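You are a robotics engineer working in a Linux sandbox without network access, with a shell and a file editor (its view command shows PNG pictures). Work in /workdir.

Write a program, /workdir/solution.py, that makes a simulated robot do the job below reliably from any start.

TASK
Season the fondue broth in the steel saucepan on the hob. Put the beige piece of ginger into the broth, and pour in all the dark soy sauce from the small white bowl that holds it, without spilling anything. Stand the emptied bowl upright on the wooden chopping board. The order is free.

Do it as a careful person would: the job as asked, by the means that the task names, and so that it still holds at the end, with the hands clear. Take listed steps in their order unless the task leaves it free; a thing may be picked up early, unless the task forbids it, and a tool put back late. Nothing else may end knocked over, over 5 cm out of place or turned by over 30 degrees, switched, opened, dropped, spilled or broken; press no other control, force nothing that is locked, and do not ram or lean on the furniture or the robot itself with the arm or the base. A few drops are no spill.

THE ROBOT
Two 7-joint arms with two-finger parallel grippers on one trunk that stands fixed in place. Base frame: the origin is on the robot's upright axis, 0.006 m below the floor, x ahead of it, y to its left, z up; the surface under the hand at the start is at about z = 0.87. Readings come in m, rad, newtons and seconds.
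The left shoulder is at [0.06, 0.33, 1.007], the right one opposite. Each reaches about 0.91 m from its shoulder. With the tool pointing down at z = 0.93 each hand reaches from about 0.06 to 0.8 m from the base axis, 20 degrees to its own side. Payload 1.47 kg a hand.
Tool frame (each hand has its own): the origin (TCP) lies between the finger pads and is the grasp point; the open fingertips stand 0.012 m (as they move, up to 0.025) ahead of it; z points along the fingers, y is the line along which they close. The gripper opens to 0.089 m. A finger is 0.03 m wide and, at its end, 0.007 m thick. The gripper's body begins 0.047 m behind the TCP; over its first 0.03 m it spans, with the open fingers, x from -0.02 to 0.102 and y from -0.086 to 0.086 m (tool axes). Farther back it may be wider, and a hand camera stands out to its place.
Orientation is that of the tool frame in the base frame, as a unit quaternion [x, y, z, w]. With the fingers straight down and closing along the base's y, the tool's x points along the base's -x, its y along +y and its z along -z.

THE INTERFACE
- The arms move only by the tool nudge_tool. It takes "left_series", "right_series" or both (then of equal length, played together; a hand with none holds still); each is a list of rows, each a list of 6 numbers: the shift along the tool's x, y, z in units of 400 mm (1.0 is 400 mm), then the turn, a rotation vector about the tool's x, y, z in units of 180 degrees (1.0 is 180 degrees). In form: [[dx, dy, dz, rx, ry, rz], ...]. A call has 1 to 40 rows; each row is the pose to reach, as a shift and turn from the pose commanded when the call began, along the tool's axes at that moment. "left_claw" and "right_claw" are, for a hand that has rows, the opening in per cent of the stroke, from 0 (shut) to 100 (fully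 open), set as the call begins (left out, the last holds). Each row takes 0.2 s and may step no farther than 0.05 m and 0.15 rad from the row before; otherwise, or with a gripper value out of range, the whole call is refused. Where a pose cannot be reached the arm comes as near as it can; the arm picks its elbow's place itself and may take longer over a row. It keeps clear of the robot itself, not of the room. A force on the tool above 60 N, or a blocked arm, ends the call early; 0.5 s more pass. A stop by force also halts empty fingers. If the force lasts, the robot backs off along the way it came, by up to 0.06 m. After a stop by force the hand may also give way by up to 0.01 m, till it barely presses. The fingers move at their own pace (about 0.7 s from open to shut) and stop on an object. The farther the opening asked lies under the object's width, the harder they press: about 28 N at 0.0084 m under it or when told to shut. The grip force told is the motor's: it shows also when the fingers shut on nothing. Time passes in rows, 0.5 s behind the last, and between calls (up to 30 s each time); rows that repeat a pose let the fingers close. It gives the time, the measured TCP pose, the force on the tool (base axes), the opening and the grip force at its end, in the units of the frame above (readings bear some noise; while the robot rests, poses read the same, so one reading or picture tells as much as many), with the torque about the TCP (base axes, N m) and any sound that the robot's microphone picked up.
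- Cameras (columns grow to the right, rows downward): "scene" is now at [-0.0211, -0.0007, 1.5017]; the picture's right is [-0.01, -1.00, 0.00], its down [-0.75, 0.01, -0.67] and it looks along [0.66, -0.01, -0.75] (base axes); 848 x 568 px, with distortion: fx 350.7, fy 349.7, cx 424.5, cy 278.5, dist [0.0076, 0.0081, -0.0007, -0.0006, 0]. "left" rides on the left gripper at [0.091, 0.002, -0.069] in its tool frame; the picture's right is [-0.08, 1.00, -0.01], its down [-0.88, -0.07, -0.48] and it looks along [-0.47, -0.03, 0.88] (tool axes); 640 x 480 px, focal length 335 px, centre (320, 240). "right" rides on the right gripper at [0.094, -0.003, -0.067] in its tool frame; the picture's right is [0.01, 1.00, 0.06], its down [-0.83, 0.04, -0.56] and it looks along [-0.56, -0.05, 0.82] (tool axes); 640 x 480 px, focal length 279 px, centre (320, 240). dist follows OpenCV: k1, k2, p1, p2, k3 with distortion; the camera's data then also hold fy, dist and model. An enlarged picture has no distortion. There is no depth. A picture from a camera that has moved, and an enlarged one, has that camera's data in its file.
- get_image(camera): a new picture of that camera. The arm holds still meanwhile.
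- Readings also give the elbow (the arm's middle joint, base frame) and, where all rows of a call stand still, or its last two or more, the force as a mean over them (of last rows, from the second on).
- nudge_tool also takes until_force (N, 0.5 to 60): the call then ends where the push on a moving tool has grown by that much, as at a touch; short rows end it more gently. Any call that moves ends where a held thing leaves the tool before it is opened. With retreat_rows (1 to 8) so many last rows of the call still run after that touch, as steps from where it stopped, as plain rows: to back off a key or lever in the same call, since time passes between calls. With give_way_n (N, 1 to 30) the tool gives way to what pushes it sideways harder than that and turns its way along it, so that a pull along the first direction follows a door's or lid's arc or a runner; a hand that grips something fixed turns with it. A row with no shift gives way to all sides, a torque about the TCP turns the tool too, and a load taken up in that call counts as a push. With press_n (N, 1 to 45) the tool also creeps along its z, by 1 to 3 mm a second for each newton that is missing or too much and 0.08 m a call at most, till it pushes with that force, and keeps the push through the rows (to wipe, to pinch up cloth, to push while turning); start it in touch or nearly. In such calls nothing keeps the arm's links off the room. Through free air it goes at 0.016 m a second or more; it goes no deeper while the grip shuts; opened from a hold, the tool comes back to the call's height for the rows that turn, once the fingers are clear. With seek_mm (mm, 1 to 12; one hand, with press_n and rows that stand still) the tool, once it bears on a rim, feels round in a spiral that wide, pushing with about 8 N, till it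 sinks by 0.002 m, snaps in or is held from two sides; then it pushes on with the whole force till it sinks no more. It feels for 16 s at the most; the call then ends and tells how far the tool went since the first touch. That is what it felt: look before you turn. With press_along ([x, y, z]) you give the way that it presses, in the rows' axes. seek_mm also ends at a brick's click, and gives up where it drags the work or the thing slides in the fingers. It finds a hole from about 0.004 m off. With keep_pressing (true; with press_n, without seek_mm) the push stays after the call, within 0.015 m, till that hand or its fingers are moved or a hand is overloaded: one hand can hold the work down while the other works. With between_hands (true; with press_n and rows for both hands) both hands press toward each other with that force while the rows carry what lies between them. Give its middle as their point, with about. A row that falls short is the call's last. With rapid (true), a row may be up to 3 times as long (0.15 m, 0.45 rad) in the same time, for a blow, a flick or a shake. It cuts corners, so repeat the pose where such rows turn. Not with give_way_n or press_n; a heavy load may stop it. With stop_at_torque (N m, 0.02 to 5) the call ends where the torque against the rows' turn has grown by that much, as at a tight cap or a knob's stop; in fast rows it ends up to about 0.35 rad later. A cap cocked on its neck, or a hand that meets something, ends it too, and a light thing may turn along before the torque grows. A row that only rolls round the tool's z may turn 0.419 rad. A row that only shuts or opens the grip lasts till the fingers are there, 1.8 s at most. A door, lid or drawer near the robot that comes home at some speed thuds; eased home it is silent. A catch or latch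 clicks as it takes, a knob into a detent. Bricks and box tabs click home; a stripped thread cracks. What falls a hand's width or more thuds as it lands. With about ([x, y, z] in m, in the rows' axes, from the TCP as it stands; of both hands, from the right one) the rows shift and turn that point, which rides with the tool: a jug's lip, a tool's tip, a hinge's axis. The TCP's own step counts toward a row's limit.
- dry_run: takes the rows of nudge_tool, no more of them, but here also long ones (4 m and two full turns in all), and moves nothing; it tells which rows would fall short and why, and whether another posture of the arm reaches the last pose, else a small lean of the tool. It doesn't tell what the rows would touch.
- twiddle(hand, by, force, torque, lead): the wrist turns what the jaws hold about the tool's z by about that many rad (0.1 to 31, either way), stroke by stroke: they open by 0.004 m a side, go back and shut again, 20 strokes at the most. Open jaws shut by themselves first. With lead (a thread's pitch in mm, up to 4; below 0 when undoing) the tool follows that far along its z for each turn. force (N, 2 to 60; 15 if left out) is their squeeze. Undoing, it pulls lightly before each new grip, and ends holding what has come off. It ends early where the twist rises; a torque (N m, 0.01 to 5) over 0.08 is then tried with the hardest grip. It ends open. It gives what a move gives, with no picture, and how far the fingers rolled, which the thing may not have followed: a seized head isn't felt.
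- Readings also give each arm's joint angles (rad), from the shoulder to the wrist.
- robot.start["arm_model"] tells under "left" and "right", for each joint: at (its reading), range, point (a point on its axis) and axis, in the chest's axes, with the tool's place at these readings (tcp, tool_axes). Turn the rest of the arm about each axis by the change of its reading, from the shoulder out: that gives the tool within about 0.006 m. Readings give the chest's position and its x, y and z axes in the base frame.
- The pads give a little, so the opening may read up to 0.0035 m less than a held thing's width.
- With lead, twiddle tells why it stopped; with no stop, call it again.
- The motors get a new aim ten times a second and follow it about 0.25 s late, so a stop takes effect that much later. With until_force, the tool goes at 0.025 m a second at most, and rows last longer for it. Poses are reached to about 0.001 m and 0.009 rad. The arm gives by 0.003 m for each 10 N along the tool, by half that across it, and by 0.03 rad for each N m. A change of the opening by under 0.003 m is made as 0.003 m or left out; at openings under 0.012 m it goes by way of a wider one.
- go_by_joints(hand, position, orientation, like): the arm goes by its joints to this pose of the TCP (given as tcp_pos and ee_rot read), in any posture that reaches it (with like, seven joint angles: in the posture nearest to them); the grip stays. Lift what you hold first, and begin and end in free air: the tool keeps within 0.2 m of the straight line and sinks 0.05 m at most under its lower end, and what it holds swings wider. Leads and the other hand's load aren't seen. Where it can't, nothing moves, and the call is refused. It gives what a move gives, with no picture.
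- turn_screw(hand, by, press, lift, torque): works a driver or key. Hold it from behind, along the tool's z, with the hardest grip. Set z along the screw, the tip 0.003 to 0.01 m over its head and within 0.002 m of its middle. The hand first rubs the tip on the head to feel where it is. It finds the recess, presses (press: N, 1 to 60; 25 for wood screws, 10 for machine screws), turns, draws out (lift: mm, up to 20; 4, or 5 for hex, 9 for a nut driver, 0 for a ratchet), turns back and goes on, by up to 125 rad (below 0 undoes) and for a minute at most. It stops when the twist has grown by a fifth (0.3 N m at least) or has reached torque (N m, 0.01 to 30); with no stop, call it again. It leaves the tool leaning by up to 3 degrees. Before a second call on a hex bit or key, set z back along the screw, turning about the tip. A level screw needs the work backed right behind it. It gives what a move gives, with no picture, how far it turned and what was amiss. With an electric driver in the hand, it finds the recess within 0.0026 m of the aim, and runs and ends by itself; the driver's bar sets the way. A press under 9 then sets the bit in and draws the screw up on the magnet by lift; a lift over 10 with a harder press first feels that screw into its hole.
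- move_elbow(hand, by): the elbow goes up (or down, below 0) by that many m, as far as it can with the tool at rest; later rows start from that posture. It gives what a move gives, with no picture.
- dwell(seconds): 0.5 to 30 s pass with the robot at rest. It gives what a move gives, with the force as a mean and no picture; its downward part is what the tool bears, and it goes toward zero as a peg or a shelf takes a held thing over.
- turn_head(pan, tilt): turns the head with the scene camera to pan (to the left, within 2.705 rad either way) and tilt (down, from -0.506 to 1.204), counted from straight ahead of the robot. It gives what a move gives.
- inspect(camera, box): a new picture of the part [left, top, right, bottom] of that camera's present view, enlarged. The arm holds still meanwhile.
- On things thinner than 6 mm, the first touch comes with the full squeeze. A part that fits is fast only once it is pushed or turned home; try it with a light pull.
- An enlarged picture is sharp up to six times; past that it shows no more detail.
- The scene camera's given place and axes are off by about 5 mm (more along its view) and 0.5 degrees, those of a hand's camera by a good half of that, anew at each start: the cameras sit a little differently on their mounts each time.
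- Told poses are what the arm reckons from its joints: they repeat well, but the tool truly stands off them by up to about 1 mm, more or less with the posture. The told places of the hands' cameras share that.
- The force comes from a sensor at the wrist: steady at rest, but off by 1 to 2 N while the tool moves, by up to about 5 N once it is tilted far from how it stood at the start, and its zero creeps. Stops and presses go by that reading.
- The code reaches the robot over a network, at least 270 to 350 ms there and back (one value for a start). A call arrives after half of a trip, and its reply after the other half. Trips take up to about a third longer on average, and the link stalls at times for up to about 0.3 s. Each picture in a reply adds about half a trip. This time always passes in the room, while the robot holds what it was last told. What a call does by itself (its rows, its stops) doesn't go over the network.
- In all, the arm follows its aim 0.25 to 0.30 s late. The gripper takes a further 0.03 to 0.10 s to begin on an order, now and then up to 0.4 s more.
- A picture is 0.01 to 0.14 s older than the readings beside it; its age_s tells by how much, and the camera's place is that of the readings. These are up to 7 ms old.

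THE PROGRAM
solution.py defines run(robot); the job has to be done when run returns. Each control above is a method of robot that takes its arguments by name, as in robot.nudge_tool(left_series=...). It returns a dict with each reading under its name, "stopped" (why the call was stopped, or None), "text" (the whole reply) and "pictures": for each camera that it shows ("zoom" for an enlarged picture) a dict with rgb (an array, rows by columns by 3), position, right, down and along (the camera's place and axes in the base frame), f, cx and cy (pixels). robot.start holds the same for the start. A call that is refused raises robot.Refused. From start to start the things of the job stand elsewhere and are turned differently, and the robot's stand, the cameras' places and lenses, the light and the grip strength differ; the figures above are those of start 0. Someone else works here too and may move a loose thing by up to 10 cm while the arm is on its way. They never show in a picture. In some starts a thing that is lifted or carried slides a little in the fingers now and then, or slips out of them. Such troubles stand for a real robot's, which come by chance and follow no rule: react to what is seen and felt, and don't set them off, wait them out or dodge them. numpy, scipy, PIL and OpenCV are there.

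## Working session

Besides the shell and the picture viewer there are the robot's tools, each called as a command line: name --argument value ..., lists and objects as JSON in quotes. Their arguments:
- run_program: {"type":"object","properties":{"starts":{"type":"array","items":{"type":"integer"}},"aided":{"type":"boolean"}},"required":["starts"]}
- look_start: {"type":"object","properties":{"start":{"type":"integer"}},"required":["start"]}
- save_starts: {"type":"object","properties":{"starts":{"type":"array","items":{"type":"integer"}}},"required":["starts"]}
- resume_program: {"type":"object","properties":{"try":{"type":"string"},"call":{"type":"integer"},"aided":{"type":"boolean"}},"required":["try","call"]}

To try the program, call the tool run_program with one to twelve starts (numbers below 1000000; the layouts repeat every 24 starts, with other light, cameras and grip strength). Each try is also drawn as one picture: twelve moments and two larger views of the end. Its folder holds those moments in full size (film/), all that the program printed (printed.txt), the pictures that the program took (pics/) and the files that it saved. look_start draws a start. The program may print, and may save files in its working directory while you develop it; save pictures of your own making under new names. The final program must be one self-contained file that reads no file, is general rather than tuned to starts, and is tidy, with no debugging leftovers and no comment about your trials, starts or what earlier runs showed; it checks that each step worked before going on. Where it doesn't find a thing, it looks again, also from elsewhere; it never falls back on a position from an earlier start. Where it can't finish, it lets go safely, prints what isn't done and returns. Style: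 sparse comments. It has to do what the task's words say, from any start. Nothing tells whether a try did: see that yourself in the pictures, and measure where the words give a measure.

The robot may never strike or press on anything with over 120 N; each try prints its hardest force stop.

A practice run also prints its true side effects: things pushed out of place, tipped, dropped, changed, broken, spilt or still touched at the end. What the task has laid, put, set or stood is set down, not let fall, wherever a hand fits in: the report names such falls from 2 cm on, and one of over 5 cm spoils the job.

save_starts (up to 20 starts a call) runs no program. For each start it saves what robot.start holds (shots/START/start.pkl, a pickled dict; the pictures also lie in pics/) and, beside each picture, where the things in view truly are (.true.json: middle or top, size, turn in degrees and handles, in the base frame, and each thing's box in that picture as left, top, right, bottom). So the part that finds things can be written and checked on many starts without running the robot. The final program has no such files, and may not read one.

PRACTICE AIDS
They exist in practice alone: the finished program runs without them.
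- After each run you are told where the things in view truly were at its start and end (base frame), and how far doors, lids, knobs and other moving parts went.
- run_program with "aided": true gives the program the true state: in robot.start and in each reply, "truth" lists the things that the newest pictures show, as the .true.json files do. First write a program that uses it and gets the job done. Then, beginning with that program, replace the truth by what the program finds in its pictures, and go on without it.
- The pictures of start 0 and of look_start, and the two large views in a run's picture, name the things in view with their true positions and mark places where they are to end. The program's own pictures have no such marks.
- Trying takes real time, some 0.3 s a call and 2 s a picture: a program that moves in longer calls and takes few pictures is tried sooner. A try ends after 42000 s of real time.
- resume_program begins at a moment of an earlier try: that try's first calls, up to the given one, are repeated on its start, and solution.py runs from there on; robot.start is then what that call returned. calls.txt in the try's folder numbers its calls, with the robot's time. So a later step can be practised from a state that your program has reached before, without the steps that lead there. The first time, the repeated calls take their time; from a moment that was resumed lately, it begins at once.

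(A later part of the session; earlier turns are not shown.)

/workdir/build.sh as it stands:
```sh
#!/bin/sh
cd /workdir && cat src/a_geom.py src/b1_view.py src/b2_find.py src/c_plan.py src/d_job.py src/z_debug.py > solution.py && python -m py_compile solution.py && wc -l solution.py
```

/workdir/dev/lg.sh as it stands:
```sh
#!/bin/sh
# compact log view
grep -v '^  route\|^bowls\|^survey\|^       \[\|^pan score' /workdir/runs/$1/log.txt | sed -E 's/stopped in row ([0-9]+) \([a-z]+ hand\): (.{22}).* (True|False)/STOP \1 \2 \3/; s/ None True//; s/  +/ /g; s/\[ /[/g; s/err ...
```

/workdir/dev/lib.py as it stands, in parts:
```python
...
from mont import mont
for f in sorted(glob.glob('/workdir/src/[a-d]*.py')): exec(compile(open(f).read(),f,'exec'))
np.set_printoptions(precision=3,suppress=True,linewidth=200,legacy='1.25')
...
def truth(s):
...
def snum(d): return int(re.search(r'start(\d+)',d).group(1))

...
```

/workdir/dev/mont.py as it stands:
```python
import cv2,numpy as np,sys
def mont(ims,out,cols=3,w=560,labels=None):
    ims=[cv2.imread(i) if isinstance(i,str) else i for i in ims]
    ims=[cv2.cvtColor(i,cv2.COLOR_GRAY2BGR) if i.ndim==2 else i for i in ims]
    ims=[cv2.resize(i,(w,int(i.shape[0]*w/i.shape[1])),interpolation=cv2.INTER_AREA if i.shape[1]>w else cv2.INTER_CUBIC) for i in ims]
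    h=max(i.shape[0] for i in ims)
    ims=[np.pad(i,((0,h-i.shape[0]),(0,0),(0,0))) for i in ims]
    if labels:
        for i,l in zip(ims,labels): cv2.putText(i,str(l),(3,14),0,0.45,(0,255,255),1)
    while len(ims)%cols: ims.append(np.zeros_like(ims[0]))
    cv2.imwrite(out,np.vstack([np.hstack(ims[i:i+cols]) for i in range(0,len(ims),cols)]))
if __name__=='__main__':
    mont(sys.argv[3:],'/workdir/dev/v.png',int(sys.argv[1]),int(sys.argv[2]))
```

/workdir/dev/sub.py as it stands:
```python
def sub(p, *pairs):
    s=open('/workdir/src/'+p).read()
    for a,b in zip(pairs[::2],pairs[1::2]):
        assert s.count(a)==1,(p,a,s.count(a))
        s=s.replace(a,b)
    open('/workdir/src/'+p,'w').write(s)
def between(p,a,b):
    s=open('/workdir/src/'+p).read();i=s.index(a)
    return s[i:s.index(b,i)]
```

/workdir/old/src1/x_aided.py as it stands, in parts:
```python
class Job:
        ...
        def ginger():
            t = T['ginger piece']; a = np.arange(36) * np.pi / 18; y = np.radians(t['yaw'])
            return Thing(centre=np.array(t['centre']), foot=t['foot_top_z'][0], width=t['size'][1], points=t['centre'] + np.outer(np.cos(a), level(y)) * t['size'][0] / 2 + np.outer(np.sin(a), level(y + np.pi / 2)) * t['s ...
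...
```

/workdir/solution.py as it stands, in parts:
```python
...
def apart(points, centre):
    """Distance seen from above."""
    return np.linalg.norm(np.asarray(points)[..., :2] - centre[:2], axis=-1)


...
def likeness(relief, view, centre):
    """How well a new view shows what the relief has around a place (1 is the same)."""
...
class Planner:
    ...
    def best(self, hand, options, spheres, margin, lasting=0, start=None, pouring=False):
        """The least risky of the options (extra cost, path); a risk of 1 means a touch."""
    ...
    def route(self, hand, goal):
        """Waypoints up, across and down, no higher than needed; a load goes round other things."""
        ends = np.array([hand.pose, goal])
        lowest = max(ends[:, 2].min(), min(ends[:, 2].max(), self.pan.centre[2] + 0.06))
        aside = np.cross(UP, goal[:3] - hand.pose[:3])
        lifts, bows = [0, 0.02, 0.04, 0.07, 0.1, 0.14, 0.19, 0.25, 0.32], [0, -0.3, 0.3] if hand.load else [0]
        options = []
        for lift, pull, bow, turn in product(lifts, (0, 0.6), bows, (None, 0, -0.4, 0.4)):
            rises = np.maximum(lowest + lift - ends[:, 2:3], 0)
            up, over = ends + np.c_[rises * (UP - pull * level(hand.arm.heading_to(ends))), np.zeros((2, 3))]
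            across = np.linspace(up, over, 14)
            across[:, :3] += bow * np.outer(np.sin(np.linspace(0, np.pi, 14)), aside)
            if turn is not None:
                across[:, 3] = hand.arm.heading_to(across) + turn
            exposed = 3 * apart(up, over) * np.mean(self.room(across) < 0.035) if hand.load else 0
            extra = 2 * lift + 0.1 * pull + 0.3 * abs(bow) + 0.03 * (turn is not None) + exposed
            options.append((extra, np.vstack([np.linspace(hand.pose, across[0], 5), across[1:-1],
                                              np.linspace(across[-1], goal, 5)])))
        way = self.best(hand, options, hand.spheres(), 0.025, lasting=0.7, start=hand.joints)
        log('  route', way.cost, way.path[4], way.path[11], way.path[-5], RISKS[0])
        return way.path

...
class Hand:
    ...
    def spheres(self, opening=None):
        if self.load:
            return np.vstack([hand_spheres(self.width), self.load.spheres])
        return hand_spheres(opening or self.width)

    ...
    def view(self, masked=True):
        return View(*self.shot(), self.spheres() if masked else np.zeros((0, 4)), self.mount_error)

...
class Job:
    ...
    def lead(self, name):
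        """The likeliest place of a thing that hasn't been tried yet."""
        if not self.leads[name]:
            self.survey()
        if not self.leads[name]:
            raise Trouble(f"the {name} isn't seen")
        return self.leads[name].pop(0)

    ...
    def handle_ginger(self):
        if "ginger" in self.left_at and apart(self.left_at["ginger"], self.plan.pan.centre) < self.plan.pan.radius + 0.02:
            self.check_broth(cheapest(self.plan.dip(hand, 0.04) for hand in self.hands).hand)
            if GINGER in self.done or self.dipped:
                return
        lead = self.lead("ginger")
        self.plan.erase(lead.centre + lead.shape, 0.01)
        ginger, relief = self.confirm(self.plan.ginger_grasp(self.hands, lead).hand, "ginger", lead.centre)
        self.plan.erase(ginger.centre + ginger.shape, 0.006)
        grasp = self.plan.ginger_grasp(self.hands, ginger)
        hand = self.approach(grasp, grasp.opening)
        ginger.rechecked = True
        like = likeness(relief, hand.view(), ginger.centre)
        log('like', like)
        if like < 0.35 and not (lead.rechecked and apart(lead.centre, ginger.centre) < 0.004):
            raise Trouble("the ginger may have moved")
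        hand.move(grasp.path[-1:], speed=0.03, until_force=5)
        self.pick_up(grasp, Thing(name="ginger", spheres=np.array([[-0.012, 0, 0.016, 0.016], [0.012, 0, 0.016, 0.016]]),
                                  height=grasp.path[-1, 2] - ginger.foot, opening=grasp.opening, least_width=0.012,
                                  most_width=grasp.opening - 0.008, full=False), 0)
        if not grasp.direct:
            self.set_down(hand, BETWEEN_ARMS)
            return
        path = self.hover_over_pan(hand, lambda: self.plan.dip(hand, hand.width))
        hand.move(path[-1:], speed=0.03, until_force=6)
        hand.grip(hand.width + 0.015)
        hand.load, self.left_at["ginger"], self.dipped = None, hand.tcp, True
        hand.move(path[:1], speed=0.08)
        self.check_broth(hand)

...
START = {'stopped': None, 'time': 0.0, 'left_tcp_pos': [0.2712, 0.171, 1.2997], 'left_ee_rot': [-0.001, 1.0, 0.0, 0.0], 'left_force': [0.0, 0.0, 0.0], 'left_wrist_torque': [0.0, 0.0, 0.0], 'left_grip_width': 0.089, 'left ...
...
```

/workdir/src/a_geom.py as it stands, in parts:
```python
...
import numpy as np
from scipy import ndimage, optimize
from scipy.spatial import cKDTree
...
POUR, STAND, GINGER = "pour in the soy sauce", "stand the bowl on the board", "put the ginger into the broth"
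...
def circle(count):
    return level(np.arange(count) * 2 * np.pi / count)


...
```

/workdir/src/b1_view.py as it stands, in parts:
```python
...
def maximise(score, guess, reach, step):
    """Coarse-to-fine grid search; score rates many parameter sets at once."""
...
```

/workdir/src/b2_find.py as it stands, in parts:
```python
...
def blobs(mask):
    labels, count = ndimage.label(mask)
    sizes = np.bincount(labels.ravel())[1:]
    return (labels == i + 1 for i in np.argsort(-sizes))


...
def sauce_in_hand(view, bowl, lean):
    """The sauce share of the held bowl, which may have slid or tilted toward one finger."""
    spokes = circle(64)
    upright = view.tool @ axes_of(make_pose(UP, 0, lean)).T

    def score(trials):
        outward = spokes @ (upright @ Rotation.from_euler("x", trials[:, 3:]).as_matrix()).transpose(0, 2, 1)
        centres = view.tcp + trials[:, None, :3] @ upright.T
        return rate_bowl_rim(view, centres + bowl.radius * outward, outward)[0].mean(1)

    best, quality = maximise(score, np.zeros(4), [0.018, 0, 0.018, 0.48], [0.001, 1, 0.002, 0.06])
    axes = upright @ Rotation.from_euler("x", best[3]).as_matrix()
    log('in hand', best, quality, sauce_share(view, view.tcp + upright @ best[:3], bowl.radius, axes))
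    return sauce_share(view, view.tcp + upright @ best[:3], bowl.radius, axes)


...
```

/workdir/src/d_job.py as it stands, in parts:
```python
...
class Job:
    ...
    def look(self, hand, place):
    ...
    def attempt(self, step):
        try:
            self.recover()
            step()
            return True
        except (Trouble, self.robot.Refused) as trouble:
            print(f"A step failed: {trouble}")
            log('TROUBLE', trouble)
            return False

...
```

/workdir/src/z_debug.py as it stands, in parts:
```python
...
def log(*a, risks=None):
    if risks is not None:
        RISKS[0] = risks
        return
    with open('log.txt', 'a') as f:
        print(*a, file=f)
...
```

```bash
cd /workdir; dev/lg.sh 017_start6 | grep "^gingers\|^like\|^floating"; cat > dev/final.py <<'E'
import re,glob
s=''.join(open(f).read() for f in sorted(glob.glob('/workdir/src/[a-d]*.py')))
s=re.sub(r'(?m)^ +(log|note|keep)\(.*\n','',s)
a='''        way = self.best(hand, options, hand.spheres(), 0.025, lasting=0.7, start=hand.joints)
        return way.path
'''
assert a in s
s=s.replace(a,'''        return self.best(hand, options, hand.spheres(), 0.025, lasting=0.7, start=hand.joints).path
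''')
a='''        like = likeness(relief, hand.view(), ginger.centre)
        if like < 0.35 and not (lead.rechecked and apart(lead.centre, ginger.centre) < 0.004):
'''
assert a in s
s=s.replace(a,'''        stayed = lead.rechecked and apart(lead.centre, ginger.centre) < 0.004
        if likeness(relief, hand.view(), ginger.centre) < 0.35 and not stayed:
''')
open('/workdir/solution.py','w').write(s)
E
python dev/final.py; python -m py_compile solution.py; wc -l solution.py; grep -n "log(\|note(\|keep(\|RISKS\|open(\|print(\|#" solution.py; awk 'length>122' solution.py; python -m pyflakes solution.py 2>&1 | head; python - <<'E'
import ast,re
s=open('/workdir/solution.py').read();t=ast.parse(s)
names={n.name for n in ast.walk(t) if isinstance(n,(ast.FunctionDef,ast.ClassDef))}|{n.id for n in ast.walk(t) if isinstance(n,ast.Name)}|{n.attr for n in ast.walk(t) if isinstance(n,ast.Attribute) and isinstance(n.ctx,ast.Store)}|{a.asname or a.name for n in ast.walk(t) if isinstance(n,(ast.Import,ast.ImportFrom)) for a in n.names}
print([n for n in names if len(re.findall(r'\b'+n+r'\b',s))==1])
for f in ast.walk(t):
    if isinstance(f,ast.FunctionDef):
        st={n.id for n in ast.walk(f) if isinstance(n,ast.Name) and isinstance(n.ctx,ast.Store)}|{a.arg for a in f.args.args};ld={n.id for n in ast.walk(f) if isinstance(n,ast.Name) and isinstance(n.ctx,ast.Load)}
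        if st-ld-{'_','self'}: print(f.name,st-ld)
E
```

```text
gingers ginger 0 [(array([0.651, -0.266, 0.869]), 1.8801723395105236)]
like 0.8395695738089055
floating 0.0008100000000000001
1206 solution.py
29:# ---------------------------------------------------------------- poses and arm model
179:# ---------------------------------------------------------------- pictures
215:    return np.log(np.asarray(rgb, np.float32) + 8)
340:# ---------------------------------------------------------------- finding things
519:        doubt = np.linalg.norm([np.log(area / 1.35e-3) / 0.3,
559:# ---------------------------------------------------------------- planning
595:    # Whatever is not well inside the rim has to stay above it, and so above the pan's handle.
636:        # Hollow things count as solid, so that no finger goes into them.
785:# ---------------------------------------------------------------- the robot
928:    # Looking
1040:    # Handling
1171:    # The whole job
1191:            print(f"A step failed: {trouble}")
1200:            print("Not done: clear the hands")
1202:            print("Done:" if goal in self.done else "Not done:", goal)
    return [thing for i, thing in enumerate(things) if all(apart(thing.centre, seen.centre) > 0.02 for seen in things[:i])]
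python3.13: No module named pyflakes
['list', 'tuple', 'Exception', 'super', 'sorted', 'bool', 'optimize', 'set']
blobs {'count'}
sauce_in_hand {'quality'}
```

```bash
cd /workdir/dev; python - <<'E'
from sub import *
sub('a_geom.py','from scipy import ndimage, optimize','from scipy import ndimage')
sub('b2_find.py','labels, count = ndimage.label(mask)','labels, _ = ndimage.label(mask)',
'''    return [thing for i, thing in enumerate(things) if all(apart(thing.centre, seen.centre) > 0.02 for seen in things[:i])]''',
'''    return [thing for i, thing in enumerate(things)
            if all(apart(thing.centre, seen.centre) > 0.02 for seen in things[:i])]''',
'best, quality = maximise(score, np.zeros(4)','best, _ = maximise(score, np.zeros(4)',"log('in hand', best, quality,","log('in hand', best, _,")
E
cd ..; ./build.sh; python - <<'E' >> solution.py
import pickle,numpy as np
s=pickle.load(open('shots/6/start.pkl','rb'))
def c(o):
    if isinstance(o,dict): return {k:c(v) for k,v in o.items() if k not in('rgb','text','truth')}
    return o.tolist() if isinstance(o,np.ndarray) else o
print('START =',repr(c(s)))
print('''
class Proxy:
    def __init__(self, robot): self.r, self.start = robot, START
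    def __getattr__(self, k): return getattr(self.r, k)
class Blind(Job):
    def confirm(self, hand, name, place):
        if not hasattr(self, 'tested'):
            self.tested = True
            for a in 0.07 * circle(3):
                log('gingers test', a, [(g.centre, g.rank, g.width) for g in self.gingers(hand, self.look(hand, place + a))])
        self.blind = True
        return super().confirm(hand, name, place)
    def gingers(self, hand, relief):
        found = [] if getattr(self, 'blind', False) else super().gingers(hand, relief)
        self.blind = False
        return found
def run(robot):
    job = Blind(Proxy(robot))
    for h in job.hands: h.state, h.pose = robot.start, h.rest
    job.done |= {POUR, STAND}
    job.run()
''')
E
```

```text
1251 solution.py
```

resume_program --try "016_start6" --call 327

```text
start 6: the program ran to its end; ended at 893 s after 80 calls; force stops 0; side effects: none; picture: runs/018_start6/film.png
truly, at the start (base frame, m): ginger piece middle [0.596, -0.191, 0.867], turned 74.0 degrees; saucepan middle [0.602, 0.35, 0.89], turned 97.0 degrees; small sauce bowl middle [0.747, 0.025, 0.874], turned -94.0 degrees; chopping board top [0.686, -0.131, 0.857], turned -78.0 degrees; lid middle [0.426, 0.352, 0.929], turned -14.0 degrees
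truly, at the end (base frame, m): ginger piece middle [0.61, 0.265, 0.896], turned 46.0 degrees; saucepan middle [0.602, 0.35, 0.89], turned 97.0 degrees; small sauce bowl middle [0.669, -0.056, 0.874], turned -66.0 degrees; chopping board top [0.686, -0.131, 0.857], turned -78.0 degrees; lid middle [0.426, 0.352, 0.929], turned -14.0 degrees; curry jar middle [0.426, 0.352, 0.888], turned -14.0 degrees; minus key middle [0.295, 0.411, 0.841], slid to -0.0 (shut 0.0, open 0.001); power key middle [0.291, 0.452, 0.841], slid to -0.0 (shut 0.0, open 0.001); plus key middle [0.298, 0.369, 0.841], slid to -0.0 (shut 0.0, open 0.001)
truly, parts that move: minus key slides from 0 (shut) to 1 (open) mm: -0 at the start, -0 to -0 on the way, -0 at the end; power key slides from 0 (shut) to 1 (open) mm: -0 at the start, -0 to -0 on the way, -0 at the end; plus key slides from 0 (shut) to 1 (open) mm: -0 at the start, -0 to -0 on the way, -0 at the end; spring onion leaf turns from -70 (shut) to 70 (open) degrees: -0 at the start, -0 to -0 on the way, -0 at the end; spring onion leaf turns from -70 (shut) to 70 (open) degrees: 0 at the start, 0 to 0 on the way, 0 at the end; spring onion leaf turns from -70 (shut) to 70 (open) degrees: -0 at the start, -0 to -0 on the way, -0 at the end; spring onion leaf turns from -70 (shut) to 70 (open) degrees: 0 at the start, 0 to 0 on the way, 0 at the end; spring onion leaf turns from -70 (shut) to 70 (open) degrees: -0 at the start, -0 to -0 on the way, -0 at the end
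Done: pour in the soy sauce
Done: stand the bowl on the board
Done: put the ginger into the broth
```

```bash
cd /workdir; dev/lg.sh 018_start6 | grep "^gingers\|^like\|^floating\|TROUBLE"; python dev/final.py; wc -l solution.py
```

```text
gingers test [0.07 0. 0. ] [(array([0.647, -0.266, 0.87 ]), 1.1195578102743289, 0.03666475834713523)]
gingers test [-0.035 0.061 0. ] [(array([0.651, -0.268, 0.87 ]), 1.5054800138771995, 0.035999999999999976)]
gingers test [-0.035 -0.061 0. ] [(array([0.651, -0.264, 0.871]), 1.0876994088656164, 0.032999999999999974)]
gingers ginger 0 []
gingers ginger [0.07 0. 0. ] [(array([0.649, -0.267, 0.87 ]), 1.4384516669556913)]
like 0.930629837135621
floating 0.0008235
1207 solution.py
```

```bash
cd /workdir/dev; python - <<'E'
from lib import *
arr=lambda s:np.array(s.split(),float)
out=[]
for d in sorted(glob.glob('../runs/0*')):
    if not os.path.exists(d+'/log.txt') or d[8:11] in('013','014','016','017','018'): continue
    L=open(d+'/log.txt').read().split('\n');T=truth(snum(d));G=[arr(re.search(r'\[(.*?)\]',l).group(1)) for l in L if l.startswith('grasp')]
    e=[int(1000*min(apart(g,T['bowl']),apart(g,T['ginger']))) for g in G]
    if e and max(e)>15: print(d,e)
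E
python - <<'E'
from sub import *
sub('d_job.py','except (Trouble, self.robot.Refused) as trouble:','except (Trouble, self.robot.Refused, ValueError, IndexError) as trouble:')
E
python final.py; cd ..; sed -n '905,1210p' solution.py
```

```text
../runs/009_start52 [2, 1, 172, 106, 5, 5, 5, 4]
../runs/009_start58 [2, 2, 3, 2, 2, 181, 172]
../runs/009_start67 [2, 1, 158, 152, 154, 57, 1, 1]
../runs/009_start68 [4, 1, 1, 1, 177, 137, 6, 3]
../runs/009_start70 [0, 1, 1, 21, 21, 21, 21, 2, 2]
../runs/015_start102 [4, 1, 5, 1, 3, 140, 141, 141, 144]
        """Views from high above, along a zigzag; the first ones look back toward the robot."""
        shots = []
        for x, y in zip(np.linspace(0.32, 0.67, 8), cycle([lane, lane - 0.045])):
            lean = np.interp(x, [0.42, 0.5], [0.05, 0.58])
            self.move([self.camera_at([x, y * SIDE[self.name], 1.4], 0, lean)], opening=STROKE)
            shots.append((*self.shot(), self.spheres()))
        self.move([self.rest])
        if self.mount_error is None:
            self.mount_error = mount_error([View(*shot, np.zeros(3)) for shot in shots], self.width)
        return [View(*shot, self.mount_error) for shot in shots]


class Job:
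    def __init__(self, robot):
        self.robot = robot
        self.hands = [Hand(robot, name) for name in SIDE]
        self.lanes = cycle([0.25, 0.36, 0.18])
        self.asides = cycle(0.07 * circle(3))
        self.plan = None
        self.leads = {"bowl": [], "ginger": []}
        self.left_at = {}
        self.tipped = self.dipped = False
        self.done = set()

    # Looking

    def retire(self, hands):
        for hand in hands:
            if hand.pose is None:
                hand.unfold()
            elif hand.twisted:
                hand.play(self.route(hand, hand.rest))
                hand.unfold()
            if not np.allclose(hand.pose, hand.rest):
                hand.move(self.route(hand, hand.rest))

    def route(self, hand, goal):
        return self.plan.route(hand, goal) if self.plan else [goal]

    def travel(self, hand, goal, opening=None):
        for _ in range(2):
            self.retire(other for other in self.hands if other is not hand or hand.twisted)
            hand.move(self.route(hand, goal), speed=0.1 if hand.load else 0.2, opening=opening)
            if not hand.twisted:
                break

    def survey(self):
        self.retire(self.hands)
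        lane = next(self.lanes)
        scans = [hand.scan(lane) for hand in self.hands]
        cloud = stereo_cloud([pair for views in scans for pair in zip(views, views[1:])], 0.75, 1.17, 0.005)
        relief = Relief(sum(scans, []), cloud, [0.6, 0], 0.7, 0.005)
        board = find_board(relief)
        pan = board and find_pan(relief, board.counter)
        if not pan:
            raise Trouble("the saucepan isn't seen" if board else "the board isn't seen")
        self.plan = Planner(board, pan, relief.tops)
        bowls, gingers = [], []
        for hand, views in zip(self.hands, scans):
            relief = Relief(views, cloud, board.centre, 0.45, 0.0025)
            bowls += self.sauce_bowls(relief)
            gingers += self.gingers(hand, relief)
        self.leads = {"bowl": distinct(bowls), "ginger": distinct(gingers)}

    def lead(self, name):
        """The likeliest place of a thing that hasn't been tried yet."""
        if not self.leads[name]:
            self.survey()
        if not self.leads[name]:
            raise Trouble(f"the {name} isn't seen")
        return self.leads[name].pop(0)

    def look(self, hand, place):
        views = []
        for pose in self.plan.lookouts(hand, place).path:
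            self.travel(hand, pose, None if hand.load else STROKE)
            views.append(hand.view())
        top = self.plan.board.centre[2]
        cloud = stereo_cloud([(views[i], views[i - 1]) for i in range(3)], top - 0.04, top + 0.09, 0.0015)
        relief = Relief(views, cloud, place, 0.15, 0.0015)
        self.plan.redraw(relief)
        return relief

    def sauce_bowls(self, relief):
        """Bowls with sauce in them, or near where the hand left the sauce bowl."""
        return [bowl for bowl in find_bowls(relief, self.plan.board)
                if bowl.sauce > 0.2 and not self.tipped
                or "bowl" in self.left_at and apart(bowl.centre, self.left_at["bowl"]) < 0.13]

    def gingers(self, hand, relief):
        board = self.plan.board
        bare = relief.known & (board_margin(board, relief.xy) > 0.01) & (np.abs(relief.z - board.centre[2]) < 0.005)
        if hand.wood is None and bare.sum() * relief.cell ** 2 > 0.003:
            hand.wood = np.median(tint(relief.rgb[bare]), axis=0)
        return [] if hand.wood is None else find_gingers(relief, board, hand.wood)

    def confirm(self, hand, name, place):
        """The thing as a close look shows it, if it is at the place; a second look is from another side."""
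        for aside in (0, next(self.asides)):
            relief = self.look(hand, place + aside)
            found = self.sauce_bowls(relief) if name == "bowl" else self.gingers(hand, relief)
            if found:
                break
        if found and apart(found[0].centre, place) < 0.03:
            self.leads[name] = found[:1]
            return found[0], relief
        self.leads[name][:0] = found[:1]
        raise Trouble(f"the {name} isn't where it was expected")

    def see_bowl(self, hand, place):
        bowl, _ = self.confirm(hand, "bowl", place)
        if bowl.sauce > 0.1:
            self.tipped = False
            self.done.discard(POUR)
        if self.tipped and board_margin(self.plan.board, bowl.centre) > 0.025:
            self.done.add(STAND)
        return bowl

    def hover_over_pan(self, hand, choose):
        """Goes above the pan and checks its place there; returns the path chosen for it."""
        for _ in range(4):
            old = self.plan.pan
            self.travel(hand, choose().path[0])
            pan = measure_pan([hand.view()], [*old.centre, old.radius], [0.11, 0.11, 0.003, 0])
            if not pan:
                self.leads = {name: [] for name in self.leads}
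                break
            self.plan.pan = pan
            way = choose()
            if way.cost > OUT_OF_REACH:
                break
            if apart(pan.centre, old.centre) < 0.015:
                self.travel(hand, way.path[0])
                return way.path
        raise Trouble("the saucepan isn't where it was expected")

    # Handling

    def approach(self, grasp, opening):
        self.travel(grasp.hand, grasp.path[0], opening)
        grasp.tare = grasp.hand.weight
        return grasp.hand

    def pick_up(self, grasp, load, squeeze):
        hand = grasp.hand
        hand.grip(squeeze)
        hand.load, load.lean, load.origin = load, grasp.path[-1, 4], grasp.path
        self.mark(hand)
        if not hand.holding or hand.width > load.most_width:
            hand.mishaps.append(hand.pose)
            hand.let_go()
            raise Trouble(f"the fingers missed the {load.name}")
        hand.move(grasp.path[:1], speed=0.06)
        if hand.weight - grasp.tare > 2:
            hand.mishaps.append(grasp.path[-1])
            raise Trouble(f"something else came up with the {load.name}")

    def mark(self, hand):
        """Notes where the load is, to look there first once it has left the hand."""
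        self.left_at[hand.load.name] = hand.tcp
        for lead in self.leads[hand.load.name][:1]:
            lead.centre = np.r_[hand.tcp[:2], lead.centre[2]]

    def lower_load(self, hand, path):
        """Lowers the load till it touches; returns how far above the path's end that was."""
        self.travel(hand, path[0])
        hand.play([shifted(path[-1], -0.012 * UP)], speed=0.02, until_force=4)
        self.mark(hand)
        return hand.tcp[2] - path[-1, 2]

    def set_down(self, hand, near, spared=()):
        for _ in range(4):
            spot = self.plan.free_spot(hand, near, spared).path[-1, :3]
            self.look(hand, spot)
            way = self.plan.free_spot(hand, near, spared)
            if apart(way.path[-1], spot) > 0.04:
                continue
            if -0.01 < self.lower_load(hand, way.path) < 0.02 or not hand.holding:
                hand.let_go()
                return
            hand.mishaps.append(hand.pose)
            hand.rise()
        raise Trouble(f"there is no free spot for the {hand.load.name}")

    def pour(self, hand, bowl):
        lean = hand.load.lean
        for tilt in (1.8, 2.05):
            path = self.hover_over_pan(hand, lambda: self.plan.pour(hand, bowl, lean, tilt))
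            if "fall short" in self.robot.dry_run(**hand.rows(path))["text"]:
                hand.mishaps.append(path[-1])
                raise Trouble("the pour is out of reach")
            self.tipped = True
            try:
                hand.move(path[:5], spin=0.5)
                hand.move(path[5:12], spin=0.25)
                hand.move(path[12:], spin=0.2)
                self.robot.dwell(seconds=2.5)
            finally:
                hand.play(path[np.abs(path - hand.pose).sum(1).argmin()::-1], spin=0.3)
            if not hand.holding:
                raise Trouble("the bowl slipped out")
            if sauce_in_hand(hand.view(masked=False), bowl, lean) < 0.04:
                if hand.load.full:
                    self.done.add(POUR)
                hand.load.full = False
                return

    def handle_bowl(self):
        lead = self.lead("bowl")
        self.plan.erase(lead.centre, lead.radius + 0.014)
        bowl = self.see_bowl(self.plan.bowl_grasp(self.hands, lead, not self.tipped).hand, lead.centre)
        if STAND in self.done:
            return
        self.plan.erase(bowl.centre, bowl.radius + 0.008)
        grasp = self.plan.bowl_grasp(self.hands, bowl, not self.tipped)
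        hand = self.approach(grasp, STROKE)
        check_bowl(hand.view(), bowl)
        hand.move(grasp.path[-1:], speed=0.03, until_force=5)
        check_bowl(hand.view(), bowl)
        squeeze = 2 * bowl.radius - 0.011
        self.pick_up(grasp, Thing(name="bowl", spheres=bowl_spheres(bowl, grasp.path[-1, 4]), height=bowl.height,
                                  opening=STROKE, least_width=squeeze + 0.001, most_width=2 * bowl.radius + 0.003,
                                  full=not self.tipped), squeeze)
        if grasp.direct and not self.tipped:
            self.pour(hand, bowl)
        self.set_down(hand, bowl.centre if grasp.direct else BETWEEN_ARMS, self.leads["ginger"][:1])
        self.see_bowl(hand, self.left_at["bowl"])

    def check_broth(self, hand):
        """Looks into the pan from two places for the floating ginger."""
        views = []
        for step in (0, 0.02):
            pose = self.plan.dip(hand, 0.04).path[0]
            self.travel(hand, shifted(pose, step * (UP - level(pose[3]))), STROKE)
            views.append(hand.view())
        if floating_area(views, self.plan.pan) > 2e-4:
            self.done.add(GINGER)

    def handle_ginger(self):
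        if "ginger" in self.left_at and apart(self.left_at["ginger"], self.plan.pan.centre) < self.plan.pan.radius + 0.02:
            self.check_broth(cheapest(self.plan.dip(hand, 0.04) for hand in self.hands).hand)
            if GINGER in self.done or self.dipped:
                return
        lead = self.lead("ginger")
        self.plan.erase(lead.centre + lead.shape, 0.01)
        ginger, relief = self.confirm(self.plan.ginger_grasp(self.hands, lead).hand, "ginger", lead.centre)
        self.plan.erase(ginger.centre + ginger.shape, 0.006)
        grasp = self.plan.ginger_grasp(self.hands, ginger)
        hand = self.approach(grasp, grasp.opening)
        ginger.rechecked = True
        stayed = lead.rechecked and apart(lead.centre, ginger.centre) < 0.004
        if likeness(relief, hand.view(), ginger.centre) < 0.35 and not stayed:
            raise Trouble("the ginger may have moved")
        hand.move(grasp.path[-1:], speed=0.03, until_force=5)
        self.pick_up(grasp, Thing(name="ginger", spheres=np.array([[-0.012, 0, 0.016, 0.016], [0.012, 0, 0.016, 0.016]]),
                                  height=grasp.path[-1, 2] - ginger.foot, opening=grasp.opening, least_width=0.012,
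                                  most_width=grasp.opening - 0.008, full=False), 0)
        if not grasp.direct:
            self.set_down(hand, BETWEEN_ARMS)
            return
        path = self.hover_over_pan(hand, lambda: self.plan.dip(hand, hand.width))
        hand.move(path[-1:], speed=0.03, until_force=6)
        hand.grip(hand.width + 0.015)
        hand.load, self.left_at["ginger"], self.dipped = None, hand.tcp, True
        hand.move(path[:1], speed=0.08)
        self.check_broth(hand)

    # The whole job

    def recover(self):
        """Frees the hands after a step went wrong."""
        for hand in self.hands:
            if hand.holding:
                hand.rise()
                self.lower_load(hand, hand.load.origin)
            if hand.load:
                self.mark(hand)
                hand.let_go()
            elif self.plan and hand.tcp[2] < self.plan.pan.centre[2]:
                hand.rise()

    def attempt(self, step):
        try:
            self.recover()
            step()
            return True
        except (Trouble, self.robot.Refused, ValueError, IndexError) as trouble:
            print(f"A step failed: {trouble}")
            return False

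    def run(self):
        for goal, step in ((STAND, self.handle_bowl), (GINGER, self.handle_ginger)):
            for _ in range(9):
                if goal not in self.done:
                    self.attempt(step)
        if not any(self.attempt(lambda: self.retire(self.hands)) for _ in range(3)):
            print("Not done: clear the hands")
        for goal in (POUR, STAND, GINGER):
            print("Done:" if goal in self.done else "Not done:", goal)


def run(robot):
    Job(robot).run()
```

```bash
cd /workdir; cp solution.py old/final1.py; md5sum solution.py; cat dev/ends.py
```

```text
42a4e527480b02b35ed964687285b59a  solution.py
from mont import mont
import sys,glob,re,json,cv2,numpy as np
ims=[];L=[]
for d in sys.argv[1:]:
    d='/workdir/runs/'+d
    calls=[l.split()[-1] for l in open(d+'/calls.txt')];fs=[f for f in sorted(glob.glob(d+'/pics/*.png')) if '/000_' not in f]
    if 'dwell' not in calls: continue
    k=calls[:len(calls)-calls[::-1].index('dwell')].count('get_image')
    for i in (k,min(k+4,len(fs)-1),-1):
        ims.append(cv2.imread(fs[i])[40:,100:540]);L.append(d.split('_')[-1]+' '+fs[i].split('/')[-1][:3])
mont(ims,'/workdir/dev/v.png',6,250,L)
```

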